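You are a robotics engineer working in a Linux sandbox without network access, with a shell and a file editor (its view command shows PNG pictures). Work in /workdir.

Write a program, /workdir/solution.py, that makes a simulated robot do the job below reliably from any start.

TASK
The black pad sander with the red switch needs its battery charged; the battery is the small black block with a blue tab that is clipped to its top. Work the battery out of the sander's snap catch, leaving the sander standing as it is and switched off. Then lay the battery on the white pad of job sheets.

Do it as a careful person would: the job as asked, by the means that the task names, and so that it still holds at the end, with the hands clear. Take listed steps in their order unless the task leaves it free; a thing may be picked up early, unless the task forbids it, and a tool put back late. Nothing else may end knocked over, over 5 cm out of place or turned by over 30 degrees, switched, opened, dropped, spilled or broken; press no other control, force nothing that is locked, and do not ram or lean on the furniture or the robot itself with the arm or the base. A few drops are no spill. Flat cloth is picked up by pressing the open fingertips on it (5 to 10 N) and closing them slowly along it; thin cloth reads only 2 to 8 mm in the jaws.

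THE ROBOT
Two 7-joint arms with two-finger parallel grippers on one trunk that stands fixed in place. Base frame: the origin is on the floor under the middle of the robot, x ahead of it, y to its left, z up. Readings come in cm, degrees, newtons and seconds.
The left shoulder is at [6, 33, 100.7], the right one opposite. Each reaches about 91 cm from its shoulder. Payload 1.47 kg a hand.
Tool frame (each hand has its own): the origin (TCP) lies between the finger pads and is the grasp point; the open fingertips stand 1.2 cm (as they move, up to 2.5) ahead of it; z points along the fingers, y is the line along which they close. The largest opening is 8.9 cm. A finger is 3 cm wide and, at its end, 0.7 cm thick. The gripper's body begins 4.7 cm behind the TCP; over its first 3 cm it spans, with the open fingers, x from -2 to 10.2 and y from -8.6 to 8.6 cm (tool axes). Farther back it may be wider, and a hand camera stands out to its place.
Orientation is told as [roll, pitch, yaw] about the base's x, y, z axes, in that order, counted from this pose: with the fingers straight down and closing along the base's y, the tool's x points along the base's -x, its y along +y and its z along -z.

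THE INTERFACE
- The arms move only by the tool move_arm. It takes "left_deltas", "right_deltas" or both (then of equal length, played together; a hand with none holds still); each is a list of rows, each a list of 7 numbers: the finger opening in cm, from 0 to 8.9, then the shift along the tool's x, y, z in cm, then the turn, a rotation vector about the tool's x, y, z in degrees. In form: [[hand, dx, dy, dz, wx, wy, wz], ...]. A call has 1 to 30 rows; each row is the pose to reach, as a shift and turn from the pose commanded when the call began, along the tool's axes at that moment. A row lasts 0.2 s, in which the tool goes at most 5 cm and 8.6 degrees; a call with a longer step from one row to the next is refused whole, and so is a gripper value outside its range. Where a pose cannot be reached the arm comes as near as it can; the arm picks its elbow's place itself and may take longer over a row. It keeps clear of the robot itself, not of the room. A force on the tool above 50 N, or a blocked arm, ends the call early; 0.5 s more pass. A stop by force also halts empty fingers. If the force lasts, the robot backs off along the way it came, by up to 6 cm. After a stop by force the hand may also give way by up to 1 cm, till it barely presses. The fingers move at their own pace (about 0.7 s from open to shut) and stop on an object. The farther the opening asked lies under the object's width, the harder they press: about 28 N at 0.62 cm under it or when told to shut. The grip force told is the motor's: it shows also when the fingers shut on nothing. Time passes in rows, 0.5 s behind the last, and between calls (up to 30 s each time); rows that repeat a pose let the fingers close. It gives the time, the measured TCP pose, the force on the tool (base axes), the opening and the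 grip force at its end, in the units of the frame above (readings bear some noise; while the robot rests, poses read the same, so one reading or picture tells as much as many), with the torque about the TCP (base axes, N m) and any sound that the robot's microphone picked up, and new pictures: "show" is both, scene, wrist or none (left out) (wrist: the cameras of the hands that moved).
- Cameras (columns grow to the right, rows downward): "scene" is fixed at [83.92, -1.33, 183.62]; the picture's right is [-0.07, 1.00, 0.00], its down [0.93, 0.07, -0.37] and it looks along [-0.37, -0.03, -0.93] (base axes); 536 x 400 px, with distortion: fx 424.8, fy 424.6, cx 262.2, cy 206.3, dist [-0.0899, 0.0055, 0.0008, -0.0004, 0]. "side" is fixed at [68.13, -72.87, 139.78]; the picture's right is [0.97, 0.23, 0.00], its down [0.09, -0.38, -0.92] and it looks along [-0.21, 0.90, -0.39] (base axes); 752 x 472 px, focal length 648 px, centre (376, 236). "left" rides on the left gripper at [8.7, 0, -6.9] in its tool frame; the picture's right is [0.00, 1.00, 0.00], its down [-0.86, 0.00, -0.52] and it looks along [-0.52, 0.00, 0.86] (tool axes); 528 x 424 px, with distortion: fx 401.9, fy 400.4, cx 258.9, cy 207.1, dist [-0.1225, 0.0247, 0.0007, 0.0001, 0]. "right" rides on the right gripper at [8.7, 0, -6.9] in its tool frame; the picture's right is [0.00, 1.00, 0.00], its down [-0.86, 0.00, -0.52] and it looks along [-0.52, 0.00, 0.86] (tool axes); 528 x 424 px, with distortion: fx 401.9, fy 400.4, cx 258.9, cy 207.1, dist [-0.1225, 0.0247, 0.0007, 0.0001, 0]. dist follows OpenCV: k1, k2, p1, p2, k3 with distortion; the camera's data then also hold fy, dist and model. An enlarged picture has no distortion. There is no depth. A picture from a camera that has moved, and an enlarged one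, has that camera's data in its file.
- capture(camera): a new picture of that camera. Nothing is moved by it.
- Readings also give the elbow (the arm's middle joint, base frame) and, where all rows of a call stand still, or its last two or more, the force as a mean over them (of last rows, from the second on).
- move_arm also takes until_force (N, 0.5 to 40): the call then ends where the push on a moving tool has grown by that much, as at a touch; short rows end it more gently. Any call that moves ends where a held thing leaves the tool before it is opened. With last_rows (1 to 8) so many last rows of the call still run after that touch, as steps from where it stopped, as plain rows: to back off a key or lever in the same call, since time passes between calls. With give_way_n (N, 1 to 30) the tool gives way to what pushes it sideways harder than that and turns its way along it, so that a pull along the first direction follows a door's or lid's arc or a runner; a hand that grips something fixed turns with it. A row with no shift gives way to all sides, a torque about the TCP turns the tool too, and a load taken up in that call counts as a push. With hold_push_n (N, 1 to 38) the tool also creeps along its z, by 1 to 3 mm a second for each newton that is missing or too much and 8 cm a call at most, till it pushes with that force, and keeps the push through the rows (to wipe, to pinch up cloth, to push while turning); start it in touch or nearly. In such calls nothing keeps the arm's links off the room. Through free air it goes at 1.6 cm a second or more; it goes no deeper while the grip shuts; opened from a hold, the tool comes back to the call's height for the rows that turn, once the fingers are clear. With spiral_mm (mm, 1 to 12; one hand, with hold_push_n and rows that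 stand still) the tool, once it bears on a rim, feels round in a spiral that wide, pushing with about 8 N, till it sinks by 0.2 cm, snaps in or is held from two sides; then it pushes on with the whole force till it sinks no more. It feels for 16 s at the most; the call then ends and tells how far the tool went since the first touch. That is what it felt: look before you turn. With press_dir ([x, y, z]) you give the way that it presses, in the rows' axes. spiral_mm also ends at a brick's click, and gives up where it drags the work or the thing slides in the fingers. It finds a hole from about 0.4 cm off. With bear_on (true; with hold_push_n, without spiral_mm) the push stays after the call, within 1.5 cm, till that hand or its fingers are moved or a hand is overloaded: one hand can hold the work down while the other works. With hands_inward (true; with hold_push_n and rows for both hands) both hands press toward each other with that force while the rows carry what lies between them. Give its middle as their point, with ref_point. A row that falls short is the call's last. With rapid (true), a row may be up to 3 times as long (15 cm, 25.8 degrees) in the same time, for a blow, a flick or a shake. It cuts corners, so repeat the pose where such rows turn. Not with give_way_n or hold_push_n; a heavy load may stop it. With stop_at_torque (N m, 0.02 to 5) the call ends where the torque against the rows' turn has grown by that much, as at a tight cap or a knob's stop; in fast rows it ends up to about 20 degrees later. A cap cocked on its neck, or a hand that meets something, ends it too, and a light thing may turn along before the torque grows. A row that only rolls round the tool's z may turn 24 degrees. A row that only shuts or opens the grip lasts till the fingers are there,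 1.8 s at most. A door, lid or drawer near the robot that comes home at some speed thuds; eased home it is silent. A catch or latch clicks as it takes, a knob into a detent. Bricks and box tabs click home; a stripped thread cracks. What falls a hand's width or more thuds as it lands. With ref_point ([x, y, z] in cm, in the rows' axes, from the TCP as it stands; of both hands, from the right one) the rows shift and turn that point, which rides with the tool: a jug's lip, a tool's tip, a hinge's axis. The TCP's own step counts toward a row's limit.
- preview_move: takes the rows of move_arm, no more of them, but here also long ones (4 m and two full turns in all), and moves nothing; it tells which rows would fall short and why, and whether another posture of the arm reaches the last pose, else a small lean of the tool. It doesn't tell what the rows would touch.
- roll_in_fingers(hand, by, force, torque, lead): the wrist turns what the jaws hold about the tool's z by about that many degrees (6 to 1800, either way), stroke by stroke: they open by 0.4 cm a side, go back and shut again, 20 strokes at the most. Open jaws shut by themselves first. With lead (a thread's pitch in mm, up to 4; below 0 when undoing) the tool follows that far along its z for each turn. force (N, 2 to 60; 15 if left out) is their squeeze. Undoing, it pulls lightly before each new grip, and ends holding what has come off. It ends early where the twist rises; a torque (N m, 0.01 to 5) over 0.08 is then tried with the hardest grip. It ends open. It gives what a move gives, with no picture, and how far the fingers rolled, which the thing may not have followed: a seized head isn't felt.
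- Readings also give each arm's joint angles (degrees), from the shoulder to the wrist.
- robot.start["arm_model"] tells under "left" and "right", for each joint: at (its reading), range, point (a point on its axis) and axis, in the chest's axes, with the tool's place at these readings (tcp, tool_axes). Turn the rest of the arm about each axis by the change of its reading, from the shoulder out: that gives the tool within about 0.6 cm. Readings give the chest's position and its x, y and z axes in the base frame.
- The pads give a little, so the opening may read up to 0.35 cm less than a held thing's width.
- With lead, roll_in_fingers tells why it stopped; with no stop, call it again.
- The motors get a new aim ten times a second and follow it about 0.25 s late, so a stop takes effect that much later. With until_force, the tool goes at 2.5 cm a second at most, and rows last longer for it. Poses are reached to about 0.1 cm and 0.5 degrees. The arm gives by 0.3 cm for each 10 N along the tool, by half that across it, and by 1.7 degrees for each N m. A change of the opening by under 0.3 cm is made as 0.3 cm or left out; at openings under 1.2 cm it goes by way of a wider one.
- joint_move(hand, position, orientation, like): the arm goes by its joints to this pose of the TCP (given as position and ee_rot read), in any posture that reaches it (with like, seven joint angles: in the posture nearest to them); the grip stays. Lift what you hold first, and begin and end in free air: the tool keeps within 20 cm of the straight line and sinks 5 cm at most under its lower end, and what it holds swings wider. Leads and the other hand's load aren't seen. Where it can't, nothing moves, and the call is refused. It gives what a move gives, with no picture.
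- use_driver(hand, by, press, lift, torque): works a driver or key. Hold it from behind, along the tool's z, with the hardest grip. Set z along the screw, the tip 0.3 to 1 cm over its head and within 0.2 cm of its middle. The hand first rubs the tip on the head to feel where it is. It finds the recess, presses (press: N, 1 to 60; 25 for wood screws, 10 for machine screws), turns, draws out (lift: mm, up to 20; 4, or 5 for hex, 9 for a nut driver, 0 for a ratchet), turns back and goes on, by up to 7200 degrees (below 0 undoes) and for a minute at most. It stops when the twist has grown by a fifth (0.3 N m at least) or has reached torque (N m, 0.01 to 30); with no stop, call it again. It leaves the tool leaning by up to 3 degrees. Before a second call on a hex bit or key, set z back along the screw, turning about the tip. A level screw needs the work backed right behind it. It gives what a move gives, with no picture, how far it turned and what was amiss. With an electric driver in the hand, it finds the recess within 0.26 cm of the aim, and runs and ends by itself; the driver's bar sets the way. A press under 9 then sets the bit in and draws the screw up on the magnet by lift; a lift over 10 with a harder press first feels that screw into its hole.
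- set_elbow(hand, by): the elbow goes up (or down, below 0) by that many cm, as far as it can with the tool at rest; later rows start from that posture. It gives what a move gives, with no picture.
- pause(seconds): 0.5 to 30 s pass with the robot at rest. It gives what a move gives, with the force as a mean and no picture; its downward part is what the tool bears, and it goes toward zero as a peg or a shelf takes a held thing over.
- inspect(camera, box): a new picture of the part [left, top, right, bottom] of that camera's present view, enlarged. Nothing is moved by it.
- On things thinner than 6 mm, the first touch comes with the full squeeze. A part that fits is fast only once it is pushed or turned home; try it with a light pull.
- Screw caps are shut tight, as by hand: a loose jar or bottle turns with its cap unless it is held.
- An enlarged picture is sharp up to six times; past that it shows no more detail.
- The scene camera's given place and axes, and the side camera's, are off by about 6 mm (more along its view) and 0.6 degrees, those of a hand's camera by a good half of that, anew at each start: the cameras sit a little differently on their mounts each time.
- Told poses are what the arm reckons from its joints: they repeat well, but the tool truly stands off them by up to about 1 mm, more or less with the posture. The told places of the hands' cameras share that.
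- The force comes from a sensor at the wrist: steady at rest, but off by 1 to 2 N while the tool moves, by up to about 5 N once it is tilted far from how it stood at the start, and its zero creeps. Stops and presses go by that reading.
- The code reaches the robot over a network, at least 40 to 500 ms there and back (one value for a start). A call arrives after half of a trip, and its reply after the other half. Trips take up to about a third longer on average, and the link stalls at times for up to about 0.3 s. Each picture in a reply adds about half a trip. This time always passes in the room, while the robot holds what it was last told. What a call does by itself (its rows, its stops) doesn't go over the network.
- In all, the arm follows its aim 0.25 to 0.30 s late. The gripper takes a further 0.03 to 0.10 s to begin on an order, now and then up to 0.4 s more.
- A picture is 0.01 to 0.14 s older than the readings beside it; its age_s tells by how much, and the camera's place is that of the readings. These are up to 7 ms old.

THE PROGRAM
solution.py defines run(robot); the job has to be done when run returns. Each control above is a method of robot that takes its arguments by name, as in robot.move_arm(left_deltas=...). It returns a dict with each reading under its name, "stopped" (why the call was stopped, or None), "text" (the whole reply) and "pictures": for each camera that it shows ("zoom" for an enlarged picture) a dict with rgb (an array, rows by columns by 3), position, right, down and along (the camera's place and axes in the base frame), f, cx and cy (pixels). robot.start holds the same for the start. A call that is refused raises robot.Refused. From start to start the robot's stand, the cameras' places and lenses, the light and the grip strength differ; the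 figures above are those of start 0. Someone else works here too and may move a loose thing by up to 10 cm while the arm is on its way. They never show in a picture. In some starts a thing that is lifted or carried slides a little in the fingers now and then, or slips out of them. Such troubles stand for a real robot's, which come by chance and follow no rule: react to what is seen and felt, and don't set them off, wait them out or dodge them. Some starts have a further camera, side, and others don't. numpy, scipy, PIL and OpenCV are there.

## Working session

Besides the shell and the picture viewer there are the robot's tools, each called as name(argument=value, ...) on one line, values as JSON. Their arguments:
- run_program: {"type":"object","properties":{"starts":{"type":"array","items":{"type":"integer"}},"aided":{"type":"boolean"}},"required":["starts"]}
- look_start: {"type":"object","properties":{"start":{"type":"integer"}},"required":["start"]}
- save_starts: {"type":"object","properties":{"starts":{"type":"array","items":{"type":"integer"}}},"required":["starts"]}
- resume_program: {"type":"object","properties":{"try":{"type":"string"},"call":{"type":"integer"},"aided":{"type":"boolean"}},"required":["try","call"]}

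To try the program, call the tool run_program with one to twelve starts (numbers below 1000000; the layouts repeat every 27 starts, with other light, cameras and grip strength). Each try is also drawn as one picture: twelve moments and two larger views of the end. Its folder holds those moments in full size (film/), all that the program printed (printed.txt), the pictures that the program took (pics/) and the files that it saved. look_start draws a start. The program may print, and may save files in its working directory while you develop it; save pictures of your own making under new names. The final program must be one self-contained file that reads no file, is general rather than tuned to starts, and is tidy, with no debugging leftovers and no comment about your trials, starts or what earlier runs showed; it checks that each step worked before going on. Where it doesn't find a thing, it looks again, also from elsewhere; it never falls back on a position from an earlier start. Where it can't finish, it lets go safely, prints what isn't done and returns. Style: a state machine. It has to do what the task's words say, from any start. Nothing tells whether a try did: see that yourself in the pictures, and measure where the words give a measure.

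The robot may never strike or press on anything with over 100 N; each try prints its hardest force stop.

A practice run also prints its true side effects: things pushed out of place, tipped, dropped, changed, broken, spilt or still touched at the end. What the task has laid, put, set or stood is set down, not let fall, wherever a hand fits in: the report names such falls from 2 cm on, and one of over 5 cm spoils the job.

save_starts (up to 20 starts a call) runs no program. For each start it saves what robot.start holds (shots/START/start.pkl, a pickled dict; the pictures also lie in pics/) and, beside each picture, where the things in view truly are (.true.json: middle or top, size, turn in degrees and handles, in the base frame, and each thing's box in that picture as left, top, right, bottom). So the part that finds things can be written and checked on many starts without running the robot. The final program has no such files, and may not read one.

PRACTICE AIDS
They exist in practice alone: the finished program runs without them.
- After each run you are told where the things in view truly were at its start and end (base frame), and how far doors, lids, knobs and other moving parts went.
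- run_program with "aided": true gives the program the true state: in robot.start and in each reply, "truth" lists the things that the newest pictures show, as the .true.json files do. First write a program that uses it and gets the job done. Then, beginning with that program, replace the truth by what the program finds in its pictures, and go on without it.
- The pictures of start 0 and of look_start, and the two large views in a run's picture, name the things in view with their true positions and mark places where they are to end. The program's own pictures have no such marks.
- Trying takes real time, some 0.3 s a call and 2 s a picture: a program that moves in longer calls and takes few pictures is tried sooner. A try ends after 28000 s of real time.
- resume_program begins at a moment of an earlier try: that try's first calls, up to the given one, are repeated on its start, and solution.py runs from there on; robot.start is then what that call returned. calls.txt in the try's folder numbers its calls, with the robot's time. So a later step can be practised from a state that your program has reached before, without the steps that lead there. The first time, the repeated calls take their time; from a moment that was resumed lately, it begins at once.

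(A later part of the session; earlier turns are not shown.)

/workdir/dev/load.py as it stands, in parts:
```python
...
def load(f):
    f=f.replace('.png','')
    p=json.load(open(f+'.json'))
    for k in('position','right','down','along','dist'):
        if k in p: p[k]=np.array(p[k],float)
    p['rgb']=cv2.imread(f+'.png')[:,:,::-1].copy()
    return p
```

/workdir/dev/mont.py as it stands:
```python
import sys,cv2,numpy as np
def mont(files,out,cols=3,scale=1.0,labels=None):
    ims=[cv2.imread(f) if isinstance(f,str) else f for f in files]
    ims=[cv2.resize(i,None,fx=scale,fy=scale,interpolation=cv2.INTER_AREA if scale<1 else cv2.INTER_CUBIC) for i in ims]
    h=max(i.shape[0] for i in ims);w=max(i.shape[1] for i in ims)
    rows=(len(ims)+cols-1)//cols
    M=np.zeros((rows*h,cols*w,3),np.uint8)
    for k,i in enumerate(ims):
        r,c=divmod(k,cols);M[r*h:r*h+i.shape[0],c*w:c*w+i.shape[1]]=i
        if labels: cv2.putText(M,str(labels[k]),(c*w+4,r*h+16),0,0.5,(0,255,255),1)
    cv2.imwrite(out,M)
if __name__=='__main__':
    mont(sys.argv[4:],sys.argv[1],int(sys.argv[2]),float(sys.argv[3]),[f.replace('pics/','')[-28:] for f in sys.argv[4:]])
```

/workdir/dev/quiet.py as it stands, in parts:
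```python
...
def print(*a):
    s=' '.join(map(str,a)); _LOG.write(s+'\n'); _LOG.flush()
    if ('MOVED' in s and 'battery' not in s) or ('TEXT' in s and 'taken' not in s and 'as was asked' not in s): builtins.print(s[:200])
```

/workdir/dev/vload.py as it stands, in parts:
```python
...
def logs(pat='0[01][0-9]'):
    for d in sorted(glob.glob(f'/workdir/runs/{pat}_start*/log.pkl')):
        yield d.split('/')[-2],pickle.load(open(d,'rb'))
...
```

```bash
cd /workdir && cat dev/src/3_vision.py dev/src/4_arm.py dev/vload.py dev/v1.py
```

```text
# ---------------------------------------------------------------- vision

class View:
    """A picture, its camera, and the robot's convex parts that may hide things in it."""

    def __init__(self, picture, robot_parts):
        self.eye = np.array(picture["position"], float)
        self.axes = np.array([picture[key] for key in ("right", "down", "along")], float)
        self.focal = np.array([picture["f"], picture.get("fy", picture["f"])], float)
        self.centre = np.array([picture["cx"], picture["cy"]], float)
        self.dist = np.array(picture.get("dist", np.zeros(5)), float)
        self.robot_parts = robot_parts
        rgb = np.asarray(picture["rgb"], np.float32)
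        grey = rgb.mean(2)
        light = rgb[grey >= np.percentile(grey, 60)]
        self.rgb = rgb / np.maximum(np.median(light, axis=0), 1)

    def pixels(self, directions):
        """Where directions from the eye show in the picture; -1 if far outside."""
        local = directions @ self.axes.T
        xy = local[..., :2] / np.maximum(local[..., 2:], 1e-6)
        r2 = np.minimum((xy ** 2).sum(-1, keepdims=True), 9)
        k1, k2, _, _, k3 = self.dist
        uv = xy * (1 + r2 * (k1 + r2 * (k2 + r2 * k3))) * self.focal + self.centre
        return np.where(r2 < 1.2, uv, -1).astype(np.float32)

    def ray(self, pixel):
        seen = (np.array(pixel, float) - self.centre) / self.focal
        x, y = cv2.undistortPoints(seen.reshape(1, 1, 2), np.eye(3), self.dist).ravel()
        return unit(np.array([x, y, 1.0]) @ self.axes)


def redness(rgb):
    return (rgb[..., 0] - rgb[..., 1:].max(-1)) / (rgb[..., 0] + 0.15)


class Patch:
    """The piece of a view round a point, redrawn without distortion at a fixed scale."""

    def __init__(self, view, point, span, size, hidden=()):
        self.eye, self.size = view.eye, size
        distance = np.linalg.norm(point - view.eye)
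        along = unit(point - view.eye)
        right = unit(np.cross(view.axes[1], along))
        self.axes = np.array([right, np.cross(along, right), along])
        self.scale = size / span
        self.focal = self.scale * distance
        steps = (np.arange(size) - size / 2) / self.focal
        grid = np.dstack([*np.meshgrid(steps, steps), np.ones((size, size))])
        uv = view.pixels(grid @ self.axes)
        rows, columns = view.rgb.shape[:2]
        blur = 0.4 * view.focal[0] / self.focal
        source = cv2.GaussianBlur(view.rgb, (0, 0), max(blur, 0.5))
        self.rgb = cv2.remap(source, uv[..., 0], uv[..., 1], cv2.INTER_LINEAR)
        cover = np.zeros((size, size), np.uint8)
        for part in [*view.robot_parts, *hidden]:
            depth = (part - self.eye) @ along
            if 0.5 < depth.min() < distance + span / 2:
                self.fill(cover, part, 1)
        self.valid = ((uv >= 0) & (uv <= (columns - 1, rows - 1))).all(2) & (cover == 0)
        self.evidence = self.weigh_colours() * self.valid
        self.index = np.arange(size * size).reshape(size, size)

    def weigh_colours(self):
        """For each colour and pixel: from -1 (it is not that colour) to +1 (it is)."""
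        grey = self.rgb[..., :2].mean(2)
        known = grey[self.valid] if self.valid.any() else np.ones(1)
        bench = max(np.median(known[known >= 0.5 * np.percentile(known, 90)]), 0.05)
        paper = max(np.percentile(known, 96), 1.1 * bench)
        reds = redness(self.rgb / bench)
        red = ramp(reds, 0.12, 0.28)
        switch = ramp(reds, 0.2, 0.4) * ramp(self.rgb[..., 0] / bench, 0.35, 0.65)
        dark = (1 - ramp(grey / bench, 0.4, 0.65)) * (1 - red)
        white = ramp((grey - bench) / (paper - bench), 0.35, 0.7) * (1 - red)
        self.shares = np.stack([np.zeros_like(red), dark, red, switch, white])
        weights = np.array([0, 1, 1, 4, 1], np.float32)[:, None, None]
        return (2 * self.shares - 1) * weights

    def fill(self, canvas, points, value):
        local = (points - self.eye) @ self.axes.T
        uv = local[:, :2] / np.maximum(local[:, 2:], 0.5) * self.focal + self.size / 2
        outline = cv2.convexHull(np.round(np.clip(uv, -2e3, 2e3) * 16).astype(np.int32))
        cv2.fillConvexPoly(canvas, outline, value, shift=4)

    def draw(self, model, place):
        labels = np.zeros((self.size, self.size), np.uint8)
        axes = turn("z", place.yaw).T
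        for colour, part in model.parts:
            self.fill(labels, place.at + part @ axes, colour)
        return labels

    def score(self, model, place):
        labels = self.draw(model, place).astype(np.intp)
        return self.evidence.take(labels * self.size ** 2 + self.index).sum()

    def judge(self, model, place):
        """How well the outline is filled, how clear its rim is, how much of it is seen."""
        labels = self.draw(model, place)
        shape = (labels > 0).astype(np.uint8)
        inside = (shape > 0) & self.valid
        reach = [2 * round(width * self.scale) + 1 for width in (0.3, 1.5)]
        near, far = (cv2.dilate(shape, np.ones((n, n), np.uint8)) for n in reach)
        rim = (far > near) & self.valid
        if not inside.any() or not rim.any():
            return 0.0, 0.0, 0.0
        filled = self.shares.take(labels.astype(np.intp) * self.size ** 2 + self.index)
        main_colour = np.bincount(labels[inside]).argmax()
        clear = 1 - self.shares[main_colour][rim].mean()
        return filled[inside].mean(), clear, rim.sum() / (far > near).sum()


def climb(patch, model, place, directions, steps):
    """Pattern search for the best place: shifts along the directions, and turns."""
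    pivot = model.middle
    moves = [(d, 0.0) for d in directions] + [(np.zeros(3), 8.0)]
    best = patch.score(model, place)
    for step in steps:
        for _ in range(12):
            before = best
            for (shift, angle), sign in itertools.product(moves, (step, -step)):
                yaw = place.yaw + sign * angle
                trial = Place(place.to_base(pivot) + sign * shift - turn("z", yaw) @ pivot, yaw)
                score = patch.score(model, trial)
                if score > best:
                    best, place = score, trial
            if best == before:
                break
    return place, best
# ---------------------------------------------------------------- the robot's body

OPEN = 8.9


def hand_boxes(opening):
    """The hand as boxes (x, y and z ranges) in the tool's frame."""
    half = opening / 2
    tip = np.sqrt(5.5 ** 2 - (half - 0.9) ** 2) - 3.0
    boxes = [((-2.4, 2.4), (-5.2, 5.2), (-8.0, -4.6)),
             ((-3.8, 3.8), (-5.2, 5.2), (-16.0, -8.0)),
             ((-5.8, -3.5), (-1.7, 1.7), (-12.2, -7.8)),
             ((7.0, 10.6), (-1.4, 1.4), (-10.4, -6.2)),
             ((3.5, 7.5), (-0.6, 0.6), (-13.0, -9.0)),
             ((-4.0, 4.0), (-4.0, 4.0), (-28.0, -16.0))]
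    for side in (-1, 1):
        boxes.append(((-1.6, 1.6), (side * half, side * (half + 1.5)), (tip - 4.0, tip)))
        boxes.append(((-1.6, 1.6), (side * half, side * (half + 2.6)), (-6.0, tip - 4.0)))
        boxes.append(((-1.0, 1.0), (side * 5.0, side * (6.8 + 0.4 * half)), (-9.0, tip - 5.6)))
    return boxes


class Kinematics:
    """Forward and inverse kinematics of one arm, from the robot's own arm model."""

    def __init__(self, start, side):
        model = start["arm_model"][side]
        self.zero, self.limits, self.points = (np.array(model[k]) for k in ("at", "range", "point"))
        self.joint_axes = np.array([unit(axis) for axis in model["axis"]])
        tool = Rotation.from_matrix(np.array(model["tool_axes"]).T).as_matrix()
        self.tool = Pose(np.array(model["tcp"]), tool)
        self.chest = Pose(np.array(start["chest position"]), np.array(start["chest axes"]).T)
        self.shoulder = self.chest.to_base(self.points[0])

    def forward(self, angles):
        """The tool's pose, and a point and the axis of each joint."""
        link, points, axes = self.chest, [], []
        spins = Rotation.from_rotvec(self.joint_axes * (angles - self.zero)[:, None], degrees=True)
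        for point, axis, spin in zip(self.points, self.joint_axes, spins.as_matrix()):
            points.append(link.to_base(point))
            axes.append(link.axes @ axis)
            link = Pose(link.to_base(point - spin @ point), link.axes @ spin)
        tool = Pose(link.to_base(self.tool.at), link.axes @ self.tool.axes)
        return tool, np.array(points), np.array(axes)

    def links(self, angles):
        """Convex parts that enclose the upper arm, the forearm and the wrist."""
        _, points, _ = self.forward(angles)
        ball = np.vstack([7.5 * np.eye(3), -7.5 * np.eye(3), box(*[(-4.5, 4.5)] * 3)])
        return [np.vstack([points[a] + ball, points[b] + ball]) for a, b in ((1, 3), (3, 5), (5, 5))]
import sys,glob,pickle,time,json; sys.path.insert(0,'/workdir/dev')
for _f in sorted(glob.glob('/workdir/dev/src/[1-5]*.py')): exec(compile(open(_f).read(),_f,'exec'))
from mont import mont
np.set_printoptions(precision=2,suppress=True,linewidth=170)
def logs(pat='0[01][0-9]'):
    for d in sorted(glob.glob(f'/workdir/runs/{pat}_start*/log.pkl')):
        yield d.split('/')[-2],pickle.load(open(d,'rb'))
def parts_of(start,read):
    out=[]
    for h in('left','right'):
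        P=Pose(np.array(read[h+'_position']),Rotation.from_euler('xyz',read[h+'_ee_rot'],degrees=True).as_matrix()@DOWN_POSE)
        out+=[P.to_base(box(*b)) for b in hand_boxes(read[h+'_gripper_width'])]
        out+=Kinematics(start,h).links(np.array(read[h+'_joint angles']))
    return out
def tplace(t): return Place(np.array([*t['centre'][:2],t['foot_top_z'][0]]),t['yaw'])
def show(patch,model=None,place=None,up=2):
    im=np.clip(patch.rgb[:,:,::-1]*170,0,255); im=(255*(im/255)**.7).astype(np.uint8)
    im[~patch.valid]=im[~patch.valid]//2+np.array([60,40,0],np.uint8)
    im=cv2.resize(im,None,fx=up,fy=up,interpolation=cv2.INTER_LINEAR)
    if model is not None:
        lab=cv2.resize(patch.draw(model,place),None,fx=up,fy=up,interpolation=cv2.INTER_NEAREST)
        e=(lab!=np.roll(lab,1,0))|(lab!=np.roll(lab,1,1)); im[e]=(0,255,0)
    return im
from vload import *
ims=[];lab=[]
for k,(n,L) in enumerate(logs()):
    if k!=int(sys.argv[1]): continue
    for e in L['log'][:4]:
        P=tplace(e['truth']['pad sander']); parts=parts_of(L['start'],e['read'])
        for c,p in e['pics'].items():
            v=View(p,parts); t=time.time()
            pa=Patch(v,P.to_base(SANDER.middle),26,260)
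            Q,s=climb(pa,SANDER,P,[pa.axes[0],pa.axes[1],pa.axes[2]*np.linalg.norm(v.eye-P.at)/12],[.5,.25,.12,.06])
            print(n,e['tag'],c,pa.axes@(Q.to_base(SANDER.middle)-P.to_base(SANDER.middle)),round(Q.yaw-P.yaw,1),np.array(pa.judge(SANDER,Q)),round(time.time()-t,2))
            ims.append(show(pa,SANDER,Q)); lab.append(e['tag']+c)
mont(ims[:9],'/workdir/dev/m1.png',3,1,lab)
```

```bash
cd /workdir && cat dev/lib.py dev/kin.py dev/a1.py dev/mont.py
```

```text
import numpy as np, cv2, pickle
from scipy.spatial.transform import Rotation as Rot
R0=np.diag([-1.,1.,-1.])
def rpy2R(r): return Rot.from_euler('xyz',r,degrees=True).as_matrix()@R0
def R2rpy(R): return Rot.from_matrix(R@R0.T).as_euler('xyz',degrees=True)
def unit(v): v=np.asarray(v,float); return v/np.linalg.norm(v)
def Rz(a): return Rot.from_euler('z',a,degrees=True).as_matrix()
CAM_P=np.array([8.7,0,-6.9]); CAM_R=np.array([[0,1,0],[-.856,0,-.517],[-.517,0,.856]]).T
def view_pose(target,az,el,dist):
    """camera looks along azimuth az, down by el"""
    a,e=np.radians([az,el])
    along=np.array([np.cos(a)*np.cos(e),np.sin(a)*np.cos(e),-np.sin(e)])
    right=np.array([-np.sin(a),np.cos(a),0.]); down=np.cross(along,right)
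    R=np.column_stack([right,down,along])@CAM_R.T
    u,_,v=np.linalg.svd(R); R=u@v
    return np.asarray(target)-dist*along-R@CAM_P,R
def project(p,X):
    X=np.atleast_2d(X)-p['position']
    x=X@p['right']/(X@p['along']); y=X@p['down']/(X@p['along'])
    d=p.get('dist')
    if d is not None:
        r2=x*x+y*y; k=1+d[0]*r2+d[1]*r2*r2+d[4]*r2**3
        x,y=x*k+2*d[2]*x*y+d[3]*(r2+2*x*x), y*k+d[2]*(r2+2*y*y)+2*d[3]*x*y
    return np.column_stack([p['f']*x+p['cx'],p.get('fy',p['f'])*y+p['cy']])
class Bot:
    def __init__(s,robot):
        s.r=robot; s.last=dict(robot.start); s.open={h:min(8.9,robot.start[h+'_gripper_width']+.02) for h in('left','right')}
    def upd(s,o):
        s.last.update(o); return o
    def pose(s,h): return np.array(s.last[h+'_position'],float),rpy2R(s.last[h+'_ee_rot'])
    def rows(s,h,p,R,op,step,turn):
        p0,Q=s.pose(h)
        d=Q.T@(np.asarray(p)-p0); w=Rot.from_matrix(Q.T@R).as_rotvec(degrees=True)
        n=int(max(1,np.ceil(np.linalg.norm(d)/step),np.ceil(np.linalg.norm(w)/turn)))
        return [[op,*(d*k/n),*(w*k/n)] for k in range(1,n+1)]
    def go(s,h,p,R=None,op=None,step=3.,turn=7.,hold=0,**kw):
        if R is None: R=s.pose(h)[1]
        if op is not None: s.open[h]=op
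        while True:
            rows=s.rows(h,p,R,s.open[h],step,turn)
            rows+= [rows[-1]]*hold
            o=s.upd(s.r.move_arm(**{h+'_deltas':[list(map(float,r)) for r in rows[:30]]},**kw))
            if len(rows)<=30 or o['stopped']: break
        q,Q=s.pose(h)
        print(h,'go',np.round(p,2),np.round(R2rpy(R),1),'->',q,s.last[h+'_ee_rot'],'F',s.last[h+'_force'],'w',s.last[h+'_gripper_width'],'stop',o['stopped'],'J',s.last[h+'_joint angles'])
        return o
    def zoom(s,cam,X,half):
        p=s.r.capture(camera=cam)['pictures'][cam]
        u,v=project(p,X)[0]; h=half*p['f']/np.linalg.norm(X-p['position'])
        H,W=p['rgb'].shape[:2]
        box=[int(max(0,u-h)),int(max(0,v-h)),int(min(W,u+h)),int(min(H,v+h))]
        return s.r.inspect(camera=cam,box=box)
class Arm:
    def __init__(s,start,h):
        m=start['arm_model'][h]
        s.at=np.array(m['at']); s.rng=np.array(m['range']); s.pt=np.array(m['point']); s.ax=np.array([unit(a) for a in m['axis']])
        s.tcp=np.array(m['tcp']); u,_,v=np.linalg.svd(np.array(m['tool_axes']).T); s.R=u@v
        s.c=np.array(start['chest position']); s.C=np.array(start['chest axes']).T
    def fk(s,q):
        R=s.C.copy(); t=s.c.copy(); P=[];A=[]
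        Ms=Rot.from_rotvec(s.ax*np.radians(np.asarray(q)-s.at)[:,None]).as_matrix()
        for i in range(7):
            P.append(R@s.pt[i]+t); A.append(R@s.ax[i])
            t=t+R@(s.pt[i]-Ms[i]@s.pt[i]); R=R@Ms[i]
        return R@s.tcp+t,R@s.R,np.array(P),np.array(A)
    def ik(s,p,R,q0,it=80,margin=2):
        q=np.array(q0,float); lo,hi=s.rng[:,0]+margin,s.rng[:,1]-margin
        for _ in range(it):
            x,Q,P,A=s.fk(q)
            e=np.r_[p-x,20*Rot.from_matrix(R@Q.T).as_rotvec()]
            if np.linalg.norm(e)<0.02: return q,0.
            J=np.vstack([np.cross(A,x-P).T,20*A.T])
            W=np.ones(7)
            for _2 in range(2):
                Jw=J*W
                dq=np.degrees(W*(Jw.T@np.linalg.solve(Jw@Jw.T+2*np.eye(6),e)))
                bad=((q>=hi)&(dq>0))|((q<=lo)&(dq<0))
                if not bad.any(): break
                W[bad]=0
            q=np.clip(q+dq*min(1,15/max(1e-9,np.abs(dq).max())),lo,hi)
        return q,np.linalg.norm(e)
def toolR(az,tilt,flip=False):
    """fingers lean by tilt from straight down toward azimuth az; camera on the upper/back side"""
    R=rpy2R([0,-tilt,az])
    return R@Rz(180) if flip else R
def Rx(a): return Rot.from_euler('x',a,degrees=True).as_matrix()
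def Ry(a): return Rot.from_euler('y',a,degrees=True).as_matrix()
FWD=np.diag([1.,-1,-1])
def posture(arm,poses,q0):
    best=None
    for j7 in (0,90,180,270):
        q=np.array(q0,float); q[6]=(q[6]+j7+175)%360-175; q[6]=min(q[6],170); qs=[]
        for p,R in poses:
            q,e=arm.ik(p,R,q,margin=10)
            if e>0.1 or q[3]<35: break
            qs.append(q)
        else:
            c=np.abs(qs[0]-q0)[:6].sum()+max(0,abs(qs[0][6])-120)*3
            if best is None or c<best[0]: best=(c,qs[0])
    return None if best is None else best[1]
def run(robot):
    b=Bot(robot); log=[]; T={}; A={h:Arm(robot.start,h) for h in('left','right')}
    upd0=b.upd
    def upd(o):
        upd0(o)
        for t in o.get('truth',[]):
            old=T.get(t['name'])
            if old and (np.linalg.norm(np.array(old['centre'])-t['centre'])>0.35 or abs(old.get('yaw',0)-t.get('yaw',0))>1.5): print('   MOVED',o.get('time_s'),t['name'],old['centre'],t['centre'],t.get('yaw'),t.get('tilt'))
            T[t['name']]=t
        ex=[l for l in o['text'].split('\n') if not l.startswith(('left_','right_','time_s','chest','left joints','right joints'))]
        if ex: print('   TEXT',ex)
        return o
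    b.upd=upd
    upd(robot.start)
    def look(tag,cams=('scene','left','right')):
        pics={}
        for c in cams: pics[c]=upd(robot.capture(camera=c))['pictures'][c]
        log.append(dict(tag=tag,pics=pics,truth=dict(T),read={k:v for k,v in b.last.items() if k.startswith(('left_','right_','chest'))}))
        pickle.dump(dict(start={k:v for k,v in robot.start.items() if k!='pictures'},log=log),open('log.pkl','wb'))
    def frame():
        S=T['pad sander']; return np.array([*S['centre'][:2],S['foot_top_z'][0]]),S['yaw']
    def plan():
        O,yaw=frame()
        for roll in(6,10,14,18,22,26,30,35):
            RH=Rz(yaw)@Rx(roll)@Ry(10)@FWD; H=O+Rz(yaw)@[1.7,-.1,10]-.6*RH[:,2]
            qh=posture(A['right'],[(H-7*RH[:,2],RH),(H,RH)],A['right'].at)
            if qh is not None: break
        RG=Rz(yaw)@Ry(-55)@FWD; G=O+Rz(yaw)@[-5.0,0,12.4]
        qg=posture(A['left'],[(G-9*RG[:,2],RG),(G,RG)],A['left'].at)
        print('plan',roll,np.round(qh),np.round(qg))
        return H,RH,qh,G,RG,qg
    H,RH,qh,G,RG,qg=plan()
    Rl=Rz(frame()[1])@Rx(35)@Ry(10)@FWD; Pl=H-16*Rl[:,2]
    ql=posture(A['right'],[(Pl,Rl)],A['right'].at)
    upd(robot.joint_move(hand='right',position=list(Pl),orientation=list(R2rpy(Rl)),like=list(ql)))
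    upd(robot.joint_move(hand='left',position=list(G-12*RG[:,2]+[0,0,4]),orientation=list(R2rpy(RG)),like=list(qg)))
    print(b.last['left_joint angles'],b.last['right_joint angles'])
    look('far')
    for k in range(3):
        O0=frame()[0]
        H,RH,qh,G,RG,qg=plan()
        b.go('right',H-7*RH[:,2],RH); b.go('left',G-9*RG[:,2],RG)
        look('near')
        if np.linalg.norm(frame()[0]-O0)<.5: break
    b.go('right',H,RH,step=1.,until_force=6)
    b.go('right',b.pose('right')[0],RH,op=0,hold=5)
    look('held',('left','right'))
    O,yaw=frame(); G=O+Rz(yaw)@[-5.0,0,12.4]
    b.go('left',G,RG,step=1.,until_force=6)
    look('around',('left',))
    b.go('left',b.pose('left')[0],RG,op=0,hold=5)
    look('gripped',('left',))
    b.go('left',b.pose('left')[0]+[0,0,2.5],RG,step=.25,until_force=35)
    look('pulled',('left','right'))
    P=np.array(T['pad of job sheets']['centre']); 
    b.go('left',b.pose('left')[0]+Rz(yaw)@[1,12,-1],RG)
    b.go('right',b.pose('right')[0],RH,op=8.9,hold=4)
    b.go('right',H-7*RH[:,2],RH); b.go('right',Pl,Rl)
    for k in range(3):
        P=np.array(T['pad of job sheets']['centre']); D=P+[0,0,.4+2.7]+Rz(yaw)@[-.25,0,0]
        b.go('left',D+[0,0,3],RG,hold=2)
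        look('over')
        if np.linalg.norm(P-T['pad of job sheets']['centre'])<.5: break
    b.go('left',D+[0,0,-1],RG,step=.3,until_force=4)
    b.go('left',b.pose('left')[0],RG,op=8.9,hold=4)
    b.go('left',D-10*RG[:,2]+[0,0,5],RG)
    look('end')
    print('END',T['sander battery'],T['pad of job sheets'])
import sys,cv2,numpy as np
def mont(files,out,cols=3,scale=1.0,labels=None):
    ims=[cv2.imread(f) if isinstance(f,str) else f for f in files]
    ims=[cv2.resize(i,None,fx=scale,fy=scale,interpolation=cv2.INTER_AREA if scale<1 else cv2.INTER_CUBIC) for i in ims]
    h=max(i.shape[0] for i in ims);w=max(i.shape[1] for i in ims)
    rows=(len(ims)+cols-1)//cols
    M=np.zeros((rows*h,cols*w,3),np.uint8)
    for k,i in enumerate(ims):
        r,c=divmod(k,cols);M[r*h:r*h+i.shape[0],c*w:c*w+i.shape[1]]=i
        if labels: cv2.putText(M,str(labels[k]),(c*w+4,r*h+16),0,0.5,(0,255,255),1)
    cv2.imwrite(out,M)
if __name__=='__main__':
    mont(sys.argv[4:],sys.argv[1],int(sys.argv[2]),float(sys.argv[3]),[f.replace('pics/','')[-28:] for f in sys.argv[4:]])
```

View /workdir/start0/pics/000_scene.png

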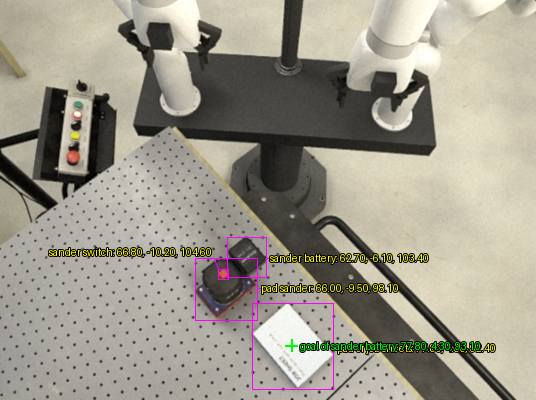

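```bash
cd /workdir && python3 - <<'E'
import sys; sys.path.insert(0,'dev')
from vload import *
ims=[];lab=[]
for n in range(0,12):
    s=pickle.load(open(f'shots/{n}/start.pkl','rb'))
    ims.append(s['pictures']['scene']['rgb'][:,:,::-1].copy()); lab.append(str(n)+' '+' '.join(s['pictures']))
mont(ims,'dev/m1.png',4,0.9,lab)
print(s.keys())
n,L=next(logs())
for e in L['log']: print(e['tag'],list(e['pics']),list(e['truth']))
print(L['log'][-1]['truth'])
E
```

```text
dict_keys(['stopped', 'text', 'time_s', 'left_position', 'left_ee_rot', 'left_force', 'left_ft_torque', 'left_gripper_width', 'left_grasp_force', 'left_joint angles', 'left_elbow', 'right_position', 'right_ee_rot', 'right_force', 'right_ft_torque', 'right_gripper_width', 'right_grasp_force', 'right_joint angles', 'right_elbow', 'chest position', 'chest axes', 'pictures', 'arm_model'])
far ['scene', 'left', 'right'] ['pad sander', 'sander battery', 'pad of job sheets', 'sander switch']
near ['scene', 'left', 'right'] ['pad sander', 'sander battery', 'pad of job sheets', 'sander switch']
held ['left', 'right'] ['pad sander', 'sander battery', 'pad of job sheets', 'sander switch']
around ['left'] ['pad sander', 'sander battery', 'pad of job sheets', 'sander switch']
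gripped ['left'] ['pad sander', 'sander battery', 'pad of job sheets', 'sander switch']
pulled ['left', 'right'] ['pad sander', 'sander battery', 'pad of job sheets', 'sander switch']
over ['scene', 'left', 'right'] ['pad sander', 'sander battery', 'pad of job sheets', 'sander switch']
end ['scene', 'left', 'right'] ['pad sander', 'sander battery', 'pad of job sheets', 'sander switch']
{'pad sander': {'name': 'pad sander', 'centre': [66.0, -9.4, 98.1], 'size': [14.4, 8.0, 12.3], 'yaw': -45.0, 'tilt': 0, 'foot_top_z': [92.0, 104.3]}, 'sander battery': {'name': 'sander battery', 'centre': [77.8, 4.3, 94.5], 'size': [5.0, 6.2, 3.4], 'yaw': -45.0, 'tilt': 0, 'foot_top_z': [92.8, 96.2]}, 'pad of job sheets': {'name': 'pad of job sheets', 'centre': [77.8, 4.3, 92.4], 'size': [14.0, 10.0, 0.8], 'yaw': -135.0, 'tilt': 0, 'foot_top_z': [92.0, 92.8]}, 'sander switch': {'name': 'sander switch', 'centre': [66.7, -10.1, 104.6], 'handles': [[66.7, -10.1, 105.0]], 'moves': 'slides', 'axis': [0.71, -0.71, 0.0], 'now': 0.0, 'shut_open': [0.0, 1.0]}}
```

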